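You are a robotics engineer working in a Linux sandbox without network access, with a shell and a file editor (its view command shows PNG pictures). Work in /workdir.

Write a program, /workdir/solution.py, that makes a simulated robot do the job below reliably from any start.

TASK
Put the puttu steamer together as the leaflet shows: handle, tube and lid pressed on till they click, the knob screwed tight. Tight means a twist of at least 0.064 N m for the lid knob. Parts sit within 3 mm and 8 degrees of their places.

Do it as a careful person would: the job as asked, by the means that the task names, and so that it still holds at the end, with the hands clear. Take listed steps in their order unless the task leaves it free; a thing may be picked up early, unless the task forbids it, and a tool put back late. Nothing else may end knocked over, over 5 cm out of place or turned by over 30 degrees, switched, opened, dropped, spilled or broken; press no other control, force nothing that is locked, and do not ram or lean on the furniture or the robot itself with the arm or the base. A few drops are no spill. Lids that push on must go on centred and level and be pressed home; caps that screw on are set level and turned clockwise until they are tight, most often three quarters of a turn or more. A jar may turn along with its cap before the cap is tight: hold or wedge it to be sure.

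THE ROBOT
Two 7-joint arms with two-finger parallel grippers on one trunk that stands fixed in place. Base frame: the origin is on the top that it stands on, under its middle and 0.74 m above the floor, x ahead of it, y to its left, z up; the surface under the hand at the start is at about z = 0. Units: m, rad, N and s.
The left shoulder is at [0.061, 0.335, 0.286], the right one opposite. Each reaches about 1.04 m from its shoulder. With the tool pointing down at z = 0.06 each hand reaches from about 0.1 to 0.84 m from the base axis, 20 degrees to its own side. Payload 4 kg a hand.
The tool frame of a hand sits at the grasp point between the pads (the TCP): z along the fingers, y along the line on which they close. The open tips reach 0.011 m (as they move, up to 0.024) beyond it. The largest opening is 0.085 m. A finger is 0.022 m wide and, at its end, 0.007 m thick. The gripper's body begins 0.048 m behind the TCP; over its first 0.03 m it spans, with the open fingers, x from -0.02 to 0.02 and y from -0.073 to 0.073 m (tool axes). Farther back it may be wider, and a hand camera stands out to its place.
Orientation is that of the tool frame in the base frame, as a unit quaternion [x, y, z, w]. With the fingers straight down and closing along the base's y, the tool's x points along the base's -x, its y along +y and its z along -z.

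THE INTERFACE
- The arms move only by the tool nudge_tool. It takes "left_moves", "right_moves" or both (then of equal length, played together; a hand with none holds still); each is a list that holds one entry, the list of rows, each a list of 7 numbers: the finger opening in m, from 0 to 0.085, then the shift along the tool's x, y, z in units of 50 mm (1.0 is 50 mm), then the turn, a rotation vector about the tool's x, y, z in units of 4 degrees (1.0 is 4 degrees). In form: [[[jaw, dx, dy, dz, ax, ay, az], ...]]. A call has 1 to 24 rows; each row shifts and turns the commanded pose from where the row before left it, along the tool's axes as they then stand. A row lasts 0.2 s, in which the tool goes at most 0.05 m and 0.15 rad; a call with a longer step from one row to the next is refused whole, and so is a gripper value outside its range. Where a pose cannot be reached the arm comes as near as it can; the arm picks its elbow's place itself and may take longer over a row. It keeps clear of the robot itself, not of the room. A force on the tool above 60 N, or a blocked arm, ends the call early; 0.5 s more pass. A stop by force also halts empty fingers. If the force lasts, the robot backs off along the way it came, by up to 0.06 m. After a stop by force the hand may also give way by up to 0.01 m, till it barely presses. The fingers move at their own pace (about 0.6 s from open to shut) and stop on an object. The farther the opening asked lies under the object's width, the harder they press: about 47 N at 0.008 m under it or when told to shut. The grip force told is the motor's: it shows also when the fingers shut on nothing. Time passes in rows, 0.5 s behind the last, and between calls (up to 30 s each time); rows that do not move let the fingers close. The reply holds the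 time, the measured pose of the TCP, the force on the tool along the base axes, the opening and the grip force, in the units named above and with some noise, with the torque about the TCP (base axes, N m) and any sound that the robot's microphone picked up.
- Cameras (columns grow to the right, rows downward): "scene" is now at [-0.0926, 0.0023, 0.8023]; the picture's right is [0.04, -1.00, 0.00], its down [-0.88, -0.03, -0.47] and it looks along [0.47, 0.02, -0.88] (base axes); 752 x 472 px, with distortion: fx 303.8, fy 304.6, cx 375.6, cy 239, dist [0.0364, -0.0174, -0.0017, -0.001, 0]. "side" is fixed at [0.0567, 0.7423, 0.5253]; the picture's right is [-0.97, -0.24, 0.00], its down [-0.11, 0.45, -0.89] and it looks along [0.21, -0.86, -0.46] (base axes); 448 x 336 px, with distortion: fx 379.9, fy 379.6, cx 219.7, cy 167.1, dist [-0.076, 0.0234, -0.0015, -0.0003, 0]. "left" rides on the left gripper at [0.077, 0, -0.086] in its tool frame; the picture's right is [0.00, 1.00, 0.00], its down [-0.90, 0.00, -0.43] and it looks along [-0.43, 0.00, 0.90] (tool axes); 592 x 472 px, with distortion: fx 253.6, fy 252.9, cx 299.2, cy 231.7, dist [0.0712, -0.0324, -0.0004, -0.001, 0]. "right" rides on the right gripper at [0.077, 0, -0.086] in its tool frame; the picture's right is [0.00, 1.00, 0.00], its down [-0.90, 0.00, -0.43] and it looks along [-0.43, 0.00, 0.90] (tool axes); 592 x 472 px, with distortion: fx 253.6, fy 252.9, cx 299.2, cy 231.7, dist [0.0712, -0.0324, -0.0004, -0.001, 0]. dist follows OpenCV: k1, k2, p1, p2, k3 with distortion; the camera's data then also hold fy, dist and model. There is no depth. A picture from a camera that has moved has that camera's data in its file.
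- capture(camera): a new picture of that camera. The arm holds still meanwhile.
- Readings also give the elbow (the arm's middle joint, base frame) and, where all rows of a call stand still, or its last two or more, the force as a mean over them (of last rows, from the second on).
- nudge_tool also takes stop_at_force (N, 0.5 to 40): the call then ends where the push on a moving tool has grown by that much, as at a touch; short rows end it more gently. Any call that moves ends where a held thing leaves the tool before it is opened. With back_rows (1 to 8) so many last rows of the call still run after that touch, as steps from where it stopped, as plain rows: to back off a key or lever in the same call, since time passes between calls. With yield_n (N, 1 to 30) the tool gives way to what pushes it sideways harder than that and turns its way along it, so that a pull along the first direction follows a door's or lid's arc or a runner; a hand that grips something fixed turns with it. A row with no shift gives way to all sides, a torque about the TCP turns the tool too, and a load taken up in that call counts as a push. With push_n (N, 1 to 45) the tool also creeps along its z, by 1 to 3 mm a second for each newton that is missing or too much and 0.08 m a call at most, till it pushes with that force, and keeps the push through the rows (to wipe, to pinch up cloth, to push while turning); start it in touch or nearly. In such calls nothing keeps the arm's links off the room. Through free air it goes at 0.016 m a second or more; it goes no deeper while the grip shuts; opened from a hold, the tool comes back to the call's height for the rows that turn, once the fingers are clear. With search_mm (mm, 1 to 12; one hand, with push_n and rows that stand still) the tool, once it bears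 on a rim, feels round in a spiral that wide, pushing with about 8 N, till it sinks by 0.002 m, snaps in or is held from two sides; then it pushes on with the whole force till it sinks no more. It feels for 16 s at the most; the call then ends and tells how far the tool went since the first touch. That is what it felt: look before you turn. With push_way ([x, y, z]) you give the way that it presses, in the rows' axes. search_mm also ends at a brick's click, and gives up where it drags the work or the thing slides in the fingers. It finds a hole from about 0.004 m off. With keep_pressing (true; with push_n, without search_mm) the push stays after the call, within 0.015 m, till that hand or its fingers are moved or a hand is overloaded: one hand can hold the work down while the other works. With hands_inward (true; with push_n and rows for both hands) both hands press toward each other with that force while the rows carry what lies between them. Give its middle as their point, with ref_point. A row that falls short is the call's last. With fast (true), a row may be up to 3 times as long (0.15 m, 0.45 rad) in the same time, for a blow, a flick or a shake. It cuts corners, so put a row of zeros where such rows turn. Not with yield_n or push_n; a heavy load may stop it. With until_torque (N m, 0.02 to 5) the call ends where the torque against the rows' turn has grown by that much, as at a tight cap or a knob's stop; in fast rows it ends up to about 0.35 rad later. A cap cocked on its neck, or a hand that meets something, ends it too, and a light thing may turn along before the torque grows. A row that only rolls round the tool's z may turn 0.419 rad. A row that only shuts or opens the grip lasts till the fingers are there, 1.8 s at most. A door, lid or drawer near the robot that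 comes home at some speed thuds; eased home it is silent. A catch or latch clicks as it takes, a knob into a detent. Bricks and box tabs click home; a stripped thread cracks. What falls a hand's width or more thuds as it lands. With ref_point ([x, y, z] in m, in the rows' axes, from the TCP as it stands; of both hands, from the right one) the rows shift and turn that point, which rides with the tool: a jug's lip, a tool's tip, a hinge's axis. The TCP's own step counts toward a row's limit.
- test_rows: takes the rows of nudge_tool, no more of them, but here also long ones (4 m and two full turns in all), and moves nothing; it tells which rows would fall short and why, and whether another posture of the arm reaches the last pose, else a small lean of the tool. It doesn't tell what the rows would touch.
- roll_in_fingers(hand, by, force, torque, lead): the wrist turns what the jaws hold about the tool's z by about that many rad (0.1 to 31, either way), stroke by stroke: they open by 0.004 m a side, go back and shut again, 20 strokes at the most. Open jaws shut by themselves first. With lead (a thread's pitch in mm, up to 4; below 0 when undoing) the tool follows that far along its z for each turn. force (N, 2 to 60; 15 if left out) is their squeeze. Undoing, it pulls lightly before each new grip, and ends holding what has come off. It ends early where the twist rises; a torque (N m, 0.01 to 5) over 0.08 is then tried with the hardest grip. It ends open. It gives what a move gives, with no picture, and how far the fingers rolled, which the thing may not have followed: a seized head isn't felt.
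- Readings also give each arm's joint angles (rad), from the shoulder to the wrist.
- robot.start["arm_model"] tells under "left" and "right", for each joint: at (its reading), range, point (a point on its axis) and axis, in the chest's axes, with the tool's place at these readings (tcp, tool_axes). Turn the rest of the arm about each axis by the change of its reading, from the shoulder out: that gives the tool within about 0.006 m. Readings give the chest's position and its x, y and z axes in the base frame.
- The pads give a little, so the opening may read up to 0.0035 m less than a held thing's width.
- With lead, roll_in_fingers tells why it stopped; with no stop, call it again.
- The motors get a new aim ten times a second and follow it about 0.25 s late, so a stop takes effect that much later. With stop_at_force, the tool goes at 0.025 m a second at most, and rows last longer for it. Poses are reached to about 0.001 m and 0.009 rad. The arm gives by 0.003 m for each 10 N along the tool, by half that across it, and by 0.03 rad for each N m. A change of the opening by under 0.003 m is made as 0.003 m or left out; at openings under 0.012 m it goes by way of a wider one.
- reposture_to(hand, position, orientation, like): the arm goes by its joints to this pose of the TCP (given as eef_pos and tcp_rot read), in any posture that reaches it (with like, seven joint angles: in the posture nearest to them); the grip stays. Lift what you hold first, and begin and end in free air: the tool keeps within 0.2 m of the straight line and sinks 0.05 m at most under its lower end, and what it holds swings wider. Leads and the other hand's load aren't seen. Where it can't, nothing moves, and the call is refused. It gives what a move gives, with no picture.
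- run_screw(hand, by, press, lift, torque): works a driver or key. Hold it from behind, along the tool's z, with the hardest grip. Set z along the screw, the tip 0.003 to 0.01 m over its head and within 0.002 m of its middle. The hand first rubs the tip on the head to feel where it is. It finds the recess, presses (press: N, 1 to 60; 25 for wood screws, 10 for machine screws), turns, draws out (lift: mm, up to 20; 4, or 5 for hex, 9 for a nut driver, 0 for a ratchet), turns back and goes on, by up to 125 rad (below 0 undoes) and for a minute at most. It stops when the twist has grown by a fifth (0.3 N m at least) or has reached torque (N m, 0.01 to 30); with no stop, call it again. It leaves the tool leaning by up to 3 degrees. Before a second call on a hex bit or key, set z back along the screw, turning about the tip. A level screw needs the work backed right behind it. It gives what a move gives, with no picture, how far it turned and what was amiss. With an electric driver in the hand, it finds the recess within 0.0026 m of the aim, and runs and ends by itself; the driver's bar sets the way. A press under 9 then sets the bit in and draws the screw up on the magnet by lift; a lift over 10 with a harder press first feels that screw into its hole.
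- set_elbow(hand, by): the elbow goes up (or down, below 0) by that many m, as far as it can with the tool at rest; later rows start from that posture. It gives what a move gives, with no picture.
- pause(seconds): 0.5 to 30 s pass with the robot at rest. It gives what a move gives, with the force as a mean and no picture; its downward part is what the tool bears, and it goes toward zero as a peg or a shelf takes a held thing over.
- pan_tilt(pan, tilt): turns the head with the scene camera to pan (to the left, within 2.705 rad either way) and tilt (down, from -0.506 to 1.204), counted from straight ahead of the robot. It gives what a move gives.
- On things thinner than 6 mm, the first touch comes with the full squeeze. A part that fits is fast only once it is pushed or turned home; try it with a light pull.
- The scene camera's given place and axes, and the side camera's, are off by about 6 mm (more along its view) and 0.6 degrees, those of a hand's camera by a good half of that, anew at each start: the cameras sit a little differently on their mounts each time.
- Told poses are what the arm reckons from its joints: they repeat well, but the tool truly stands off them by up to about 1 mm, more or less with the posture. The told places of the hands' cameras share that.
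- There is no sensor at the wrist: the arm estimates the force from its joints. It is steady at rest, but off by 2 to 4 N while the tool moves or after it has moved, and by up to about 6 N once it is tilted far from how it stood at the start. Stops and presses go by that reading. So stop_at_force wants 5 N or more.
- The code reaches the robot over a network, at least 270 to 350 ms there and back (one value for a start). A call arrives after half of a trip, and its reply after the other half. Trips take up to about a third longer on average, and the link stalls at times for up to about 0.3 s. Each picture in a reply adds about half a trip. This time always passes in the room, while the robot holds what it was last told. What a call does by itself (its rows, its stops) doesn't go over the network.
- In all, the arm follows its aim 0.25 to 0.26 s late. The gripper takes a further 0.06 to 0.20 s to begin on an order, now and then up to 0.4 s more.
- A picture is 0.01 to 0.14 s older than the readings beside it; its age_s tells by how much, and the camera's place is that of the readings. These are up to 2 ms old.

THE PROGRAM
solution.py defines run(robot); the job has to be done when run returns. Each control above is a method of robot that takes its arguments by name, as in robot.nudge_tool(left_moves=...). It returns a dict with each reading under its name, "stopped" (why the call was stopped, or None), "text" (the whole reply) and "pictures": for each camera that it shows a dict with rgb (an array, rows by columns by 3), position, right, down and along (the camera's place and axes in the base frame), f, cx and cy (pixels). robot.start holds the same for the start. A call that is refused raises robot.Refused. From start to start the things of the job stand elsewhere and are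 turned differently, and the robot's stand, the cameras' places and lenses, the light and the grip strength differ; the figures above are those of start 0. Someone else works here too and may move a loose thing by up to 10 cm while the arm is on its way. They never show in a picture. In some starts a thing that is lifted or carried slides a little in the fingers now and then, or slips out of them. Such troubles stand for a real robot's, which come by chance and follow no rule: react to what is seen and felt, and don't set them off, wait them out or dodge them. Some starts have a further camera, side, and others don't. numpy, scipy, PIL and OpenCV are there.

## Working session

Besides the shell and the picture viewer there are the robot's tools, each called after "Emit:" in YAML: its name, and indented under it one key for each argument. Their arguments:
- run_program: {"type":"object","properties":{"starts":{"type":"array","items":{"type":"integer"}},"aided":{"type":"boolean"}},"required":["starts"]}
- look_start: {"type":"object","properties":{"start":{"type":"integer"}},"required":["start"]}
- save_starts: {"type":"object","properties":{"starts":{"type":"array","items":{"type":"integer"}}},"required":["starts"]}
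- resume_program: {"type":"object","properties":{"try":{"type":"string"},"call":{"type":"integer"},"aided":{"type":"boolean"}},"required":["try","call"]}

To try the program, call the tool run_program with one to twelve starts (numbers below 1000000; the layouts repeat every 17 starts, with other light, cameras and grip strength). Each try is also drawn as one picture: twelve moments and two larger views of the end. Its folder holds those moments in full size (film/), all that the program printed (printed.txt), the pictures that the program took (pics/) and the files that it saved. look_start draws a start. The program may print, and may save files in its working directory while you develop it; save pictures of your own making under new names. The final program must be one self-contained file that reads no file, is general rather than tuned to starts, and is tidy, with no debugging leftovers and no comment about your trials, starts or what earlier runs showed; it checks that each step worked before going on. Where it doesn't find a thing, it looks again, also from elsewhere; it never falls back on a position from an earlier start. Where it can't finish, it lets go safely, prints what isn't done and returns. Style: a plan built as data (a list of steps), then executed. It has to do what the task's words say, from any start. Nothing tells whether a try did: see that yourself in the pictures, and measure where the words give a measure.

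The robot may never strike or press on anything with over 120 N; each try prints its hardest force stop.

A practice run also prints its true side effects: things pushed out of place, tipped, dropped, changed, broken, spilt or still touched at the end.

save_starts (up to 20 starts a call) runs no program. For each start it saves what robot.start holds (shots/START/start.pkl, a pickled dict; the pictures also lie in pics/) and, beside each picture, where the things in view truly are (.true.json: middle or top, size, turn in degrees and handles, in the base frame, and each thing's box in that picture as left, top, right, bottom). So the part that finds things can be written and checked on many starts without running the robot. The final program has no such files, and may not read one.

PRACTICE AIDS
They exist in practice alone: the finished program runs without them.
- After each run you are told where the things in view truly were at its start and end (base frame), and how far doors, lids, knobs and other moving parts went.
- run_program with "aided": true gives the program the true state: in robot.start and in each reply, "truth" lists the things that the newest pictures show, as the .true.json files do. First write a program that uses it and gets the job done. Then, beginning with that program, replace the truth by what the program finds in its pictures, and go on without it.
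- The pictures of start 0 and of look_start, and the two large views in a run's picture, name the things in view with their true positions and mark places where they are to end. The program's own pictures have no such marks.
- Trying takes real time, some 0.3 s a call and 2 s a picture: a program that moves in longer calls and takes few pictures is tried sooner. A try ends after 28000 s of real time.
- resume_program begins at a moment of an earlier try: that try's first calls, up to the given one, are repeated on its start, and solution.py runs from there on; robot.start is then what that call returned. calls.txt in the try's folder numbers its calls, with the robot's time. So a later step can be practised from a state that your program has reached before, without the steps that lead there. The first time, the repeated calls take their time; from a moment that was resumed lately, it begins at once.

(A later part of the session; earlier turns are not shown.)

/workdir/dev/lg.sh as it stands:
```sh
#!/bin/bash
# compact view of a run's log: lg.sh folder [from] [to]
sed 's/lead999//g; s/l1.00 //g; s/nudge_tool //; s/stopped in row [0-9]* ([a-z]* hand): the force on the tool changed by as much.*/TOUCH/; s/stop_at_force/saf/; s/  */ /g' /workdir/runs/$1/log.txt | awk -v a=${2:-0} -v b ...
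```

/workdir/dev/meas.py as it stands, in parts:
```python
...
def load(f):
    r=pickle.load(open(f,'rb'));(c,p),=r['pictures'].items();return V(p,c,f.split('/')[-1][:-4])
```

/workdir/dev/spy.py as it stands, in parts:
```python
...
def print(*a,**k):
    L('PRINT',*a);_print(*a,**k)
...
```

```bash
cd /workdir; W=150 dev/lg.sh 038_start68 135 215 | head -40; python - <<'E'
import pickle,numpy as np
d=pickle.load(open('runs/038_start68/spy.pkl','rb'))
for n,name,k,r in d['replies']:
    if (116<=n<=122 or 140<=n<=165) and name!='capture':
        print(n,name,k.get('hand') or [a[0] for a in k if 'moves' in a],r['right_eef_pos'],r['right_gripper_width'],r['right_ft_force'],r.get('heard'),(r.get('stopped') or '')[:60])
E
```

```text
138 266 meas #32 pot 2 -> pot s0.57 w0.56 l0.34 ev790 @[226.6 -34.8 118.6] e[-0.6 0.3] yaw+0.8
138 266 lift_and_press tube cpu74
143 277 confirm #33 pot cpu74
143 277 . pot s0.58 w0.58 ev346 @[226.5 -34.7 118.7] e[-0.6 0.5] yaw+0.8 1
145 281 > right {'saf': 9} z 237.5 F [-2. 0.8 1.2] w 80.0 {}
146 283 held right w50.8/52.0 lean0 tilt0 off [ 0.1 -0.1 0.1]
148 286 > right {'push_n': 12} z 237.3 F [-2.8 1. 12.1] w 50.8 {}
149 287 > right {'push_n': 20} z 237.3 F [-3.8 -0.9 18.9] w 50.8 {}
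150 289 > right {'push_n': 28} z 234.4 F [-4.5 -1.1 23.6] w 50.8 {}
151 290 > right {'push_n': 36} z 223.2 F [-4.7 0.2 24.2] w 50.8 {}
152 292 > right {'push_n': 45} z 209.6 F [-4.5 -3.2 37. ] w 50.8 {}
157 300 press_on_top tube cpu74
162 305 confirm #34 pot cpu74
162 305 . pot s0.18 w0.18 ev-143 @[228.1 -36. 118.7] e[-1.1 -6.9] yaw+0.8 1
162 305 !! TROUBLE the pot is not where it was
163 307 PRINT TUBE: the pot is not where it was
163 307 recover cpu74
163 307 locate pot cpu74
166 310 meas #35 pot 1 -> None
166 310 meas #36 pot 1 -> pot s0.13 w0.13 l0.44 ev-108 lead1 @[480.9 53.4 118.5] e[40.5 2.2] yaw+41.8
170 319 find #37 pot 1 -> pot s0.19 w0.19 l0.29 ev-70 @[486. 44.1 118.5] e[45.2 -6.2] yaw+37.0
173 324 meas #38 pot 1 -> pot s0.12 w0.12 l0.41 ev-206 lead6 @[453.3 50.6 118.5] e[30.6 13.1] yaw-112.4
173 324 meas #39 pot 1 -> pot s0.13 w0.13 l0.40 ev-210 lead15 @[439.5 58.6 118.5] e[20.8 14.7] yaw-151.0
173 324 find #40 pot 1 -> pot s0.18 w0.18 l0.29 ev-95 @[458.3 61.3 118.5] e[30.8 3.7] yaw+119.5
176 332 meas #41 pot 1 -> pot s0.16 w0.16 l0.40 ev-168 lead6 @[432.2 56.6 118.5] e[ 7.5 20.4] yaw-100.5
176 332 meas #42 pot 1 -> pot s0.16 w0.16 l0.43 ev-162 lead37 @[430.4 57.8 118.5] e[ 7.6 20.3] yaw-111.8
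176 332 find #43 pot 1 -> pot s0.20 w0.20 l0.28 ev-75 @[465.1 19.3 118.5] e[ 39.7 -37.5] yaw+131.0
179 340 meas #44 pot 1 -> pot s0.20 w0.20 l0.43 ev-102 lead43 @[460.3 38.3 118.5] e[22.3 0.2] yaw-29.3
179 340 meas #45 pot 1 -> pot s0.20 w0.20 l0.43 ev-105 lead22 @[460.5 38.2 118.5] e[22.5 0.1] yaw-29.4
179 340 roam cpu92
203 377 find #46 pot 8 -> pot s0.10 w0.01 l0.25 ev-581 @[430.5 35.6 118.5] e[-4.8 -0.5] yaw-45.8
206 385 meas #47 pot 1 -> pot s0.12 w0.12 l0.30 ev-236 lead17 @[447.3 54. 118.5] e[28.6 9.8] yaw-151.8
206 385 meas #48 pot 1 -> pot s0.14 w0.14 l0.30 ev-234 lead18 @[478.1 73.1 118.5] e[55.3 17.9] yaw+146.2
206 385 find #49 pot 8 -> pot s0.08 w0.02 l0.26 ev-628 @[464.5 100.7 118.5] e[36.7 43.1] yaw+118.3
209 397 meas #50 pot 1 -> pot s0.12 w0.12 l0.36 ev-215 lead1 @[460.8 45.3 118.5] e[32.9 10.2] yaw-83.5
209 397 meas #51 pot 1 -> pot s0.12 w0.12 l0.35 ev-214 lead7 @[460.7 68.1 118.5] e[38.1 30.5] yaw-113.6
209 397 find #52 pot 8 -> pot s0.08 w0.02 l0.23 ev-627 @[464. 141.5 118.5] e[35. 83.7] yaw+111.8
212 409 meas #53 pot 1 -> pot s0.14 w0.14 l0.35 ev-193 @[453.6 86.5 118.5] e[30.9 49.1] yaw-112.3
212 409 meas #54 pot 1 -> pot s0.14 w0.14 l0.34 ev-190 lead32 @[451.8 88.3 118.5] e[30.9 49. ] yaw-125.1
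116 nudge_tool ['r'] [0.2393, -0.0253, 0.221] 0.0516 [-1.8, -1.5, 22.9] None 
117 nudge_tool ['r'] [0.2401, -0.0248, 0.2081] 0.0516 [-1.2, -5.2, 40.0] None 
118 nudge_tool ['r'] [0.2401, -0.0248, 0.208] 0.0516 [-2.2, -6.2, 44.2] None 
119 nudge_tool ['r'] [0.2401, -0.0248, 0.208] 0.0516 [1.0, -0.7, 19.8] None 
120 nudge_tool ['r'] [0.2402, -0.0249, 0.2081] 0.0852 [-0.6, -0.4, 0.2] None 
121 nudge_tool ['r'] [0.2378, -0.027, 0.2495] 0.0852 [-1.6, 2.8, 0.6] None 
122 nudge_tool ['r'] [0.2351, -0.0295, 0.2504] 0.0852 [0.3, 3.3, 0.7] None 
140 reposture_to right [0.2308, -0.0244, 0.2905] 0.08 [-0.9, 1.0, -0.2] None 
141 nudge_tool ['r'] [0.2311, -0.0242, 0.2904] 0.08 [-1.0, 0.8, -0.3] None 
142 pause [] [0.2311, -0.0242, 0.2905] 0.08 [-1.1, 0.8, -0.2] None 
144 nudge_tool ['r'] [0.2314, -0.0243, 0.2594] 0.08 [0.5, 1.7, 1.0] None 
145 nudge_tool ['r'] [0.2312, -0.0238, 0.2375] 0.08 [-2.0, 0.8, 1.2] None 
146 nudge_tool ['r'] [0.2308, -0.0239, 0.2375] 0.0508 [-1.7, 1.4, 1.3] None 
147 nudge_tool ['r'] [0.2306, -0.024, 0.2408] 0.0508 [-1.2, 2.5, -5.1] None 
148 nudge_tool ['r'] [0.2309, -0.0235, 0.2373] 0.0508 [-2.8, 1.0, 12.1] None 
149 nudge_tool ['r'] [0.2309, -0.0235, 0.2373] 0.0508 [-3.8, -0.9, 18.9] None 
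150 nudge_tool ['r'] [0.2309, -0.0227, 0.2344] 0.0508 [-4.5, -1.1, 23.6] None 
151 nudge_tool ['r'] [0.2313, -0.0213, 0.2232] 0.0508 [-4.7, 0.2, 24.2] None 
152 nudge_tool ['r'] [0.2313, -0.0205, 0.2096] 0.0508 [-4.5, -3.2, 37.0] None 
153 nudge_tool ['r'] [0.2313, -0.0205, 0.2096] 0.0512 [-5.0, -4.1, 40.3] None 
154 nudge_tool ['r'] [0.2313, -0.0205, 0.2096] 0.0512 [-2.7, 0.7, 20.0] None 
155 nudge_tool ['r'] [0.2313, -0.0209, 0.2097] 0.0852 [-1.4, -0.6, 0.9] None 
156 nudge_tool ['r'] [0.2308, -0.024, 0.2528] 0.0852 [-2.4, 0.3, -0.5] None 
157 nudge_tool ['r'] [0.2311, -0.0269, 0.2554] 0.0852 [-1.1, 0.8, -0.4] None 
158 nudge_tool ['r'] [0.2305, -0.0268, 0.2553] 0.0508 [-0.7, 0.6, -0.2] None 
159 reposture_to right [0.2307, -0.0243, 0.3125] 0.0508 [-0.6, 0.9, -4.7] None 
160 nudge_tool ['r'] [0.2308, -0.0243, 0.3123] 0.0508 [-0.6, 1.0, -4.7] None 
161 pause [] [0.2308, -0.0243, 0.3123] 0.0508 [-0.6, 1.0, -4.6] None 
163 nudge_tool ['r'] [0.2311, -0.0242, 0.312] 0.0524 [-0.6, 1.1, -0.5] None 
164 reposture_to right [0.2762, -0.0269, 0.2848] 0.0524 [-3.2, 1.3, -1.2] None 
165 pause [] [0.276, -0.0266, 0.285] 0.0524 [-3.3, 1.3, -1.0] None 
```

```bash
cd /workdir && wc -l src/*.py && cat src/n_job.py src/o_plan.py
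```

```text
   106 src/a_head.py
   205 src/b_solids.py
   103 src/c_parts.py
    80 src/d_kin.py
    83 src/e_hand.py
   105 src/f_room.py
   306 src/g_arm.py
   123 src/h_view.py
   145 src/i_fit.py
   200 src/j_search.py
    85 src/k_look.py
   223 src/l_eyes.py
   193 src/m_hands.py
   359 src/n_job.py
    52 src/o_plan.py
  2368 total


# ---------------------------------------------------------------- the job's steps

class Job:
    """The steps of putting the steamer together; each checks its own result and raises Trouble otherwise."""

    FORCES = (12, 20, 28, 36, 45)
    PROBES = ((0, 0), (1.2, 0), (-1.2, 0), (0, 1.2), (0, -1.2), (2.4, 0), (-2.4, 0))
    STROKE, THREAD = 2.35, 8 * np.pi
    # Both are far over the 0.064 N m asked for, since the wrist's reading wanders by more than that.
    FIRM_TWIST, LEAST_TWIST = 0.35, 0.2

    def __init__(self, robot):
        self.room = Room()
        self.rig = Rig(robot, self.room)
        self.eyes = Eyes(self.rig)
        self.hands = Hands(self.rig, self.eyes)
        self.first_views = [self.eyes.view(robot.start["pictures"][hand], hand) for hand in HANDS]
        self.restless, self.calibrated = set(), False
        self.sounds = {}

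    holder = property(lambda self: next((arm for arm in self.rig.arms if arm.load), None))

    def clicked(self, name):
        """Whether a part was heard to click home, and not to pop off since."""
        heard = re.findall("snap|click|pop", " ".join(self.sounds.get(name, ())))
        return bool(heard) and heard[-1] != "pop"

    def survey(self):
        """Measure the table and find the large things on it."""
        self.rig.call("pan_tilt", pan=0.0, tilt=1.1)
        views = self.eyes.snap("scene") + self.first_views if self.first_views else self.eyes.glance()
        self.first_views = []
        measure_table(self.room, views[0])
        self.eyes.update(views, ("leaflet", "pot", "tube"))
        self.eyes.find_boards(views)
        if not {"leaflet", "pot"} <= set(self.room.poses):
            raise Trouble("the pot or the leaflet does not show")
        self.restless = {name for name in self.room.poses if name in ROUND and self.eyes.stirs(name, views[0])}

    def calibrate(self):
        if "pot" not in self.room.poses:
            self.survey()
        views = self.eyes.calibrate()
        self.calibrated = True
        measure_table(self.room, views[0])
        self.eyes.find_boards(views)
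        self.eyes.update(views, [name for name in THINGS if name != "pot"])

    def secure(self, name):
        """Stand a part up on the bare table if it rocks or rolls where it lies."""
        if not self.holder:
            if name not in self.restless or name not in self.room.poses:
                return
            self.eyes.spot(name, self.eyes.look(self.room.centre(name), 0.22, (10, 25), name=name))
        target = self.hands.free_spot(name, self.holder.side if self.holder else np.sign(self.room.centre(name)[1]))
        self.hands.set_down(self.holder or self.hands.fetch(name, target, []), target)
        self.restless.remove(name)

    def roomy_turn(self):
        """The least turn of the pot after which its handle will crowd neither the robot nor the other things."""
        room, angles = self.room, np.arange(-180, 180, 5) * DEG
        taken = np.vstack([self.rig.fixed, *(room.dots(name) for name in room.poses if name not in ("pot", "handle"))])
        taken = taken[taken[:, 2] < 0.2] * (1, 1, 0, 1)
        handles = room.poses["pot"] @ np.array([turn(Z, angle) for angle in angles])
        handles = carried(handles, beads((0.085, 0, 0, 0.012), (0.175, 0, 0, 0.012), 5))
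        cramped = 0.045 - apart(handles, taken).min(1)
        behind = 0.17 - handles[:, -1, 0]
        return angles[np.argmin(np.maximum(cramped, 0) / 0.01 + np.maximum(behind, 0) / 0.04 + abs(angles))]

    def make_room(self):
        """Turn the pot on the spot, if its handle would otherwise be in the way."""
        for _ in range(5):
            angle, pot = np.clip(self.roomy_turn(), -50 * DEG, 50 * DEG), self.room.poses["pot"]
            if abs(angle) < 12 * DEG or not self.move_steamer("neck", pot @ turn(Z, angle) @ inverse(pot)):
                return

    def move_steamer(self, hold, onward):
        """Slide the steamer on the table by this motion; tells whether a hand could."""
        if option := self.hold_on(hold, self.rig.arms, onward):
            with self.holding(option):
                option.arm.move(onward @ option.arm.aimed)
                self.room.poses["pot"] = onward @ self.room.poses["pot"]
            self.eyes.locate("pot")
        return bool(option)

    def roomy_shifts(self, name):
        """The short slides that take the steamer away from a part and into nothing else, the best first."""
        room, shifts = self.room, 0.06 * heading(np.arange(24) * 15 * DEG)
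        ways = carried(pose(np.linspace(0, shifts, 4).reshape(-1, 3)), room.dots("pot")[::5])
        clear = np.minimum(room.clearance(ways, ("pot",), -1), apart(ways, self.rig.fixed)).min(1).reshape(4, -1)
        merit = clear[-1] + shifts @ unit(room.poses["pot"][:3, 3] - room.centre(name))
        return [shifts[k] for k in np.argsort(-merit) if clear[:, k].min() > min(clear[0, k], 0.015) - MM]

    def clear_around(self, name):
        """Move what crowds a part most: slide the steamer away, or set another part aside."""
        room = self.room
        gaps = {other: shape.distance(apply(inverse(T), room.dots(name)[:, :3])).min() - 0.03 * (other == "pot")
                for other, shape, T in room.things(but=(name, "board", "leaflet"))}
        for other in sorted((other for other in gaps if gaps[other] < 0.08), key=gaps.get):
            if other != "pot":
                with contextlib.suppress(Crowded):
                    views = self.eyes.locate(other)
                    self.hands.put_aside(self.hands.fetch(other, self.hands.free_spot(other, 0), views))
                    return
            elif any(self.move_steamer(HOLDS[name], pose(shift)) for shift in self.roomy_shifts(name)[:6]):
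                return

    def pick_up(self, name, target, views):
        """Fetch a part; the pot is held if the handle has to come off its tab, where it would jam."""
        on_tab = name == "handle" and length((self.room.poses[name] - self.room.seat(name, 0))[:2, 3]) < 0.015
        try:
            with self.holding(on_tab and self.hold_on("neck", self.rig.arms)):
                return self.hands.fetch(name, target, views)
        except Crowded:
            self.clear_around(name)
            raise

    def put_on(self, name):
        """Fetch a part and slide it onto its seat."""
        room, seat = self.room, SEATS[name]
        if self.holder and self.holder.load.name != name:
            self.hands.put_aside(self.holder)
        views = [] if self.holder or name in room.mounted else self.eyes.locate(name)
        if name in room.mounted:
            return
        target = Target(room.seat(name, seat.loose + 3 * MM) @ spins(name), seat.entry - seat.loose + 0.04)
        option = self.hands.bring(self.holder or self.pick_up(name, target, views), target)
        arm = option.arm
        arm.claim = arm.sweep(arm.q, option.stages, np.vstack([arm.bulk(), hand_balls(option.grasp.opening)]))
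        self.eyes.watch_seat(arm)
        if name in CLICKING:
            self.rig.sounds = self.sounds[name] = []
        try:
            self.slide_on(arm)
        except Trouble:  # a part that has gone on is let go, since it might lift the steamer with it
            if not arm.load or arm.held[2, 3] > seat.entry - 3 * MM:
                raise
        room.mount(name, inverse(room.poses["pot"]) @ arm.held)
        arm.release(option.grasp.opening)
        arm.withdraw()
        if not self.eyes.inspect(name, self.eyes.snap(*HANDS)):
            raise Trouble(f"the {name} did not stay on")

    def over_seat(self, arm, height):
        """The tool's pose that holds its part upright on the line of its seat, at this height."""
        T = self.room.seat(arm.load.name, height)
        if arm.load.name in ROUND:
            T[:3, :3] = swing(arm.held[:3, 2], Z) @ arm.held[:3, :3]
        return T @ inverse(arm.load.place)

    def engage(self, arm, aside=(0, 0), searching=False):
        """Aim the held part at its seat, or so many mm aside, and lower it a little way on; else lift it and tell."""
        name, seat = arm.load.name, SEATS[arm.load.name]
        engaged = max(seat.entry - 5 * MM, seat.loose)
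        passed = (seat.entry + engaged) / 2 + seat.give
        aside = self.room.poses["pot"][:3, :2] @ aside * MM
        if gap(arm.tool, self.over_seat(arm, seat.entry))[1] > 15 * DEG:
            raise Trouble(f"the {name} has turned in the fingers")
        arm.move(self.over_seat(arm, seat.entry + 6 * MM), 0.01)
        self.eyes.gauge(arm, self.eyes.snap(*HANDS))
        arm.place(shifted(self.over_seat(arm, seat.entry + 3 * MM), aside))
        arm.feel(shifted(self.over_seat(arm, engaged), aside), force=5)
        if searching and arm.held[2, 3] > passed:
            arm.push(9, search_mm=3)
            arm.ease()
        with contextlib.suppress(Trouble):
            self.eyes.gauge(arm, self.eyes.snap(*HANDS))
        x, y, z = (inverse(self.room.seat(name, 0)) @ arm.held)[:3, 3]
        if np.hypot(x, y) < (2 if name == "ring" else 6) * MM and z < passed:
            return True
        arm.move(shifted(arm.aimed, 0.014 * Z))
        if name == "ring" and apply(arm.grasp.tool, fingertip(arm.width) * Z)[2] < 0:
            raise Misheld("the fingertips stand out under the ring")
        return False

    def find_way_on(self, arm):
        """Engage the held part; if it keeps meeting the rim, feel for the way. Tells whether it went on."""
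        if arm.load.name == "handle":  # a search would tip the pot
            return any(self.engage(arm, aside) for aside in self.PROBES)
        if any(self.engage(arm) for _ in range(2)):
            return True
        with self.holding(self.hold_on(HOLDS[arm.load.name], [arm.other])):
            return any(self.engage(arm, searching=True) for _ in range(2))

    def slide_on(self, arm):
        """Lower the held part onto its seat; the tube and the lid are pressed on in the same grip."""
        name, seat = arm.load.name, SEATS[arm.load.name]
        if not self.find_way_on(arm):
            raise Trouble(f"the {name} does not go on")
        if arm.held[2, 3] > seat.loose + 8 * MM:
            arm.feel(shifted(arm.aimed, (seat.loose + 3 * MM - arm.held[2, 3]) * Z), 0.003, 8)
        if seat.entry - 5 * MM > seat.loose:
            arm.feel(shifted(arm.aimed, (seat.loose - arm.held[2, 3] - (name != "handle") * 3 * MM) * Z))
        if name in ("tube", "lid"):
            self.push_till_click(arm, name)

    def push_till_click(self, arm, name):
        """Press down ever harder till the part clicks; last of all a little harder than a push can be asked for."""
        for force in self.FORCES:
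            if not self.clicked(name):
                arm.push(force)
        if not self.clicked(name):
            arm.move(shifted(arm.aimed, -2 * MM * Z), 0.5 * MM, still=3)

    def press_home(self, name):
        """Press a part down: the ring till it lies on its ledge, the others till they click."""
        self.put_on(name)
        if self.clicked(name) and self.is_home(name):
            return
        if name in CLICKING:
            self.rig.sounds = self.sounds.setdefault(name, [])
        if name in ("tube", "lid") and not self.clicked(name):
            self.lift_and_press(name)
        if not self.clicked(name):
            self.press_on_top(name)
        if name in CLICKING and not self.clicked(name):
            if name == "handle":  # it also fits its tab upside down, so it is to be measured and set on anew
                self.room.loosen(name)
            raise Trouble(f"the {name} has not clicked")
        self.check_home(name)

    def lift_and_press(self, name):
        """Grip a part from above, lift it a little and press it on afresh."""
        grasp = next(grasp for grasp in grasps(name) if grasp.tool[2, 2] < -0.99)
        with self.working(name, grasp) as arm:
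            self.hands.close_on(arm, grasp, self.from_above(arm, name, grasp, self.height(name)) @ inverse(grasp.tool))
            arm.move(shifted(arm.aimed, 5 * MM * Z))
            self.push_till_click(arm, name)

    def press_on_top(self, name):
        """Press a part down with the fingertips."""
        opening, top = PRESSES[name]
        grasp = Grasp(0, pose((top + fingertip(opening)) * Z, frame(-Z, X)), opening, opening)
        with self.working(name, grasp, "neck" if name == "handle" else None) as arm:
            tool = self.from_above(arm, name, grasp, self.height(name))
            arm.place(shifted(tool, 0.012 * Z))
            if name == "ring":
                arm.feel(self.from_above(arm, name, grasp, SEATS[name].home - 0.012), 0.002, 28)
            else:
                arm.feel(shifted(tool, -0.006 * Z))
                self.push_till_click(arm, name)

    def from_above(self, arm, name, grasp, height):
        """The pose of an upright grasp on a part at this height on its seat, with the hand turned as it now is."""
        return pose(self.room.seat(name, height)[:3, 3] + grasp.tool[:3, 3], frame(-Z, arm.tool[:3, 0]))

    def height(self, name):
        return self.room.mounted[name][2, 3]

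    def is_home(self, name):
        return self.height(name) < SEATS[name].home + MM

    def check_home(self, name):
        if not (self.eyes.inspect(name) and self.is_home(name)):
            raise Trouble(f"the {name} is not home")

    def screw_tight(self, name):
        """Turn the knob down its stud till it stalls, pressing so that the lid stays on; the other hand holds the tube."""
        self.put_on(name)
        self.press_home("lid")
        grasp, total, stalls = grasps(name)[0], 0, 0
        with self.working(name, grasp, "stack") as arm:
            arm.centre_wrist()
            tool = self.from_above(arm, name, grasp, SEATS[name].home) @ turn(Z, -self.STROKE / 2)
            self.hands.close_on(arm, grasp, tool @ inverse(grasp.tool))
            while stalls < 3 and total < 1.6 * self.THREAD and self.clicked("lid"):
                if total:
                    arm.release(grasp.opening)
                    arm.place(tool)
                    arm.grip(0)
                limit = self.FIRM_TWIST if total < self.THREAD + 2 else self.LEAST_TWIST
                stopped = arm.move(arm.aimed @ turn(Z, self.STROKE), push_n=8, until_torque=limit)
                angle = gap(tool, arm.tool)[1]
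                total, stalls = total + angle, stalls + 1 if stopped and angle < 0.3 else 0
        self.check_home(name)
        if stalls < 3 or not self.clicked("lid"):
            raise Trouble(f"the {name} is not tight")

    @contextlib.contextmanager
    def working(self, name, grasp, hold=None):
        """Bring a hand over a part of the steamer, which the other hand may hold meanwhile."""
        work, steady = self.share_out(name, grasp, hold)
        with self.holding(steady, pressing=hold == "neck"):
            work.arm.grip(grasp.opening)
            self.hands.go([work])
            try:
                work.arm.move(work.stages[1])
                self.eyes.confirm("pot", self.eyes.snap(work.arm.hand))
                yield work.arm
            finally:
                work.arm.release(min(grasp.opening + 0.01, WIDEST))
                work.arm.withdraw()

    def share_out(self, name, grasp, hold):
        """The best option for the working hand and, if the steamer is to be held, one that suits it for the other."""
        tools = self.room.seat(name, self.height(name) + 3 * MM) @ SPINS @ grasp.tool
        pairs, opened, gripped = [], hand_balls(grasp.opening), ("pot",) if grasp.width < grasp.opening else ()
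        for arm in self.rig.arms:
            for work in arm.options(grasp, tools, pose(0.05 * Z), gripped)[:12:3]:
                arm.claim = arm.sweep(work.q, work.stages, opened)
                if name == "knob":
                    arm.claim = np.vstack([arm.claim, *carried(tools[::2], opened)])
                steady = hold and self.hold_on(hold, [arm.other])
                arm.claim = None
                if steady or not hold:
                    pairs.append((work.cost + (steady.cost if hold else 0), work, steady))
        if not pairs:
            raise Trouble("the hands cannot get at the steamer")
        return min(pairs, key=lambda pair: pair[0])[1:]

    def hold_on(self, hold, arms, onward=np.eye(4)):
        """The best option for one of these arms to hold the steamer and make a motion with it, or None."""
        for way in grasps(hold):
            tools = self.room.poses["pot"] @ spins(hold) @ way.tool
            if best := cheapest([option for arm in arms for option in arm.options(way, tools, onward, ("pot",))]):
                return best
        return None

    @contextlib.contextmanager
    def holding(self, option, pressing=False):
        """Hold the steamer meanwhile by this option, if any, and press it onto the table if asked."""
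        if not option:
            yield
            return
        arm, grasp = option.arm, option.grasp._replace(tool=inverse(self.room.poses["pot"]) @ option.stages[2])
        arm.grip(grasp.opening)
        self.hands.go([option])
        arm.claim = arm.sweep(arm.q, option.stages, hand_balls(grasp.opening))
        try:
            arm.move(option.stages[1])
            self.eyes.confirm("pot", self.eyes.snap(arm.hand))
            self.hands.close_on(arm, grasp, self.room.poses["pot"])
            if pressing:
                arm.push(40, keep_pressing=True)
            yield
        finally:
            arm.release(grasp.opening)
            arm.withdraw()

    def recover(self, afresh):
        """Get the hands into free air and see where the steamer now stands; to begin afresh, set a held part down."""
        for arm in self.rig.arms:
            arm.withdraw()
        if afresh:
            self.clear_hands()
        if self.calibrated:
            self.eyes.locate("pot")
            if not (self.holder or self.room.mounted):
                self.make_room()

    def clear_hands(self):
        for arm in self.rig.arms:
            arm.withdraw()
        if arm := self.holder:
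            self.hands.put_aside(arm)
        for arm in self.rig.arms:
            arm.park()


# ---------------------------------------------------------------- the plan

Step = namedtuple("Step", "text action arguments", defaults=((),))

PLAN = [
    Step("survey the table", Job.survey),
    Step("keep the tube from rolling away", Job.secure, ("tube",)),
    Step("calibrate the cameras", Job.calibrate),
    Step("make room for the handle", Job.make_room),
    Step("set the handle on its tab", Job.put_on, ("handle",)),
    Step("press the handle on till it clicks", Job.press_home, ("handle",)),
    Step("set the gasket on the neck", Job.put_on, ("ring",)),
    Step("push the gasket down onto its ledge", Job.press_home, ("ring",)),
    Step("lay the steam disc on the neck", Job.put_on, ("disc",)),
    Step("set the tube over the neck", Job.put_on, ("tube",)),
    Step("press the tube on till it clicks", Job.press_home, ("tube",)),
    Step("slide the sleeve onto the tube", Job.put_on, ("sleeve",)),
    Step("see that the tube is still home", Job.press_home, ("tube",)),
    Step("set the lid on the tube", Job.put_on, ("lid",)),
    Step("press the lid on till it clicks", Job.press_home, ("lid",)),
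    Step("set the knob on its stud", Job.put_on, ("knob",)),
    Step("screw the knob tight", Job.screw_tight, ("knob",)),
    Step("take the hands clear", Job.clear_hands),
]
ATTEMPTS = 8


def carry_out(job, step):
    """Try a step till its own checks pass; tells whether they did."""
    misheld = False
    for attempt in range(ATTEMPTS):
        try:
            if attempt:
                job.recover(afresh=misheld or attempt % 3 == 0)
            step.action(job, *step.arguments)
            return True
        except (Trouble, job.rig.robot.Refused) as trouble:
            print(f"{step.text}: {trouble}")
            misheld = isinstance(trouble, Misheld)
    return False


def run(robot):
    job = Job(robot)
    for number, step in enumerate(PLAN):
        if not carry_out(job, step):
            carry_out(job, PLAN[-1])
            print("Not done:", "; ".join(step.text for step in PLAN[number:-1] or PLAN[-1:]))
            return
    print("The steamer is put together.")
```

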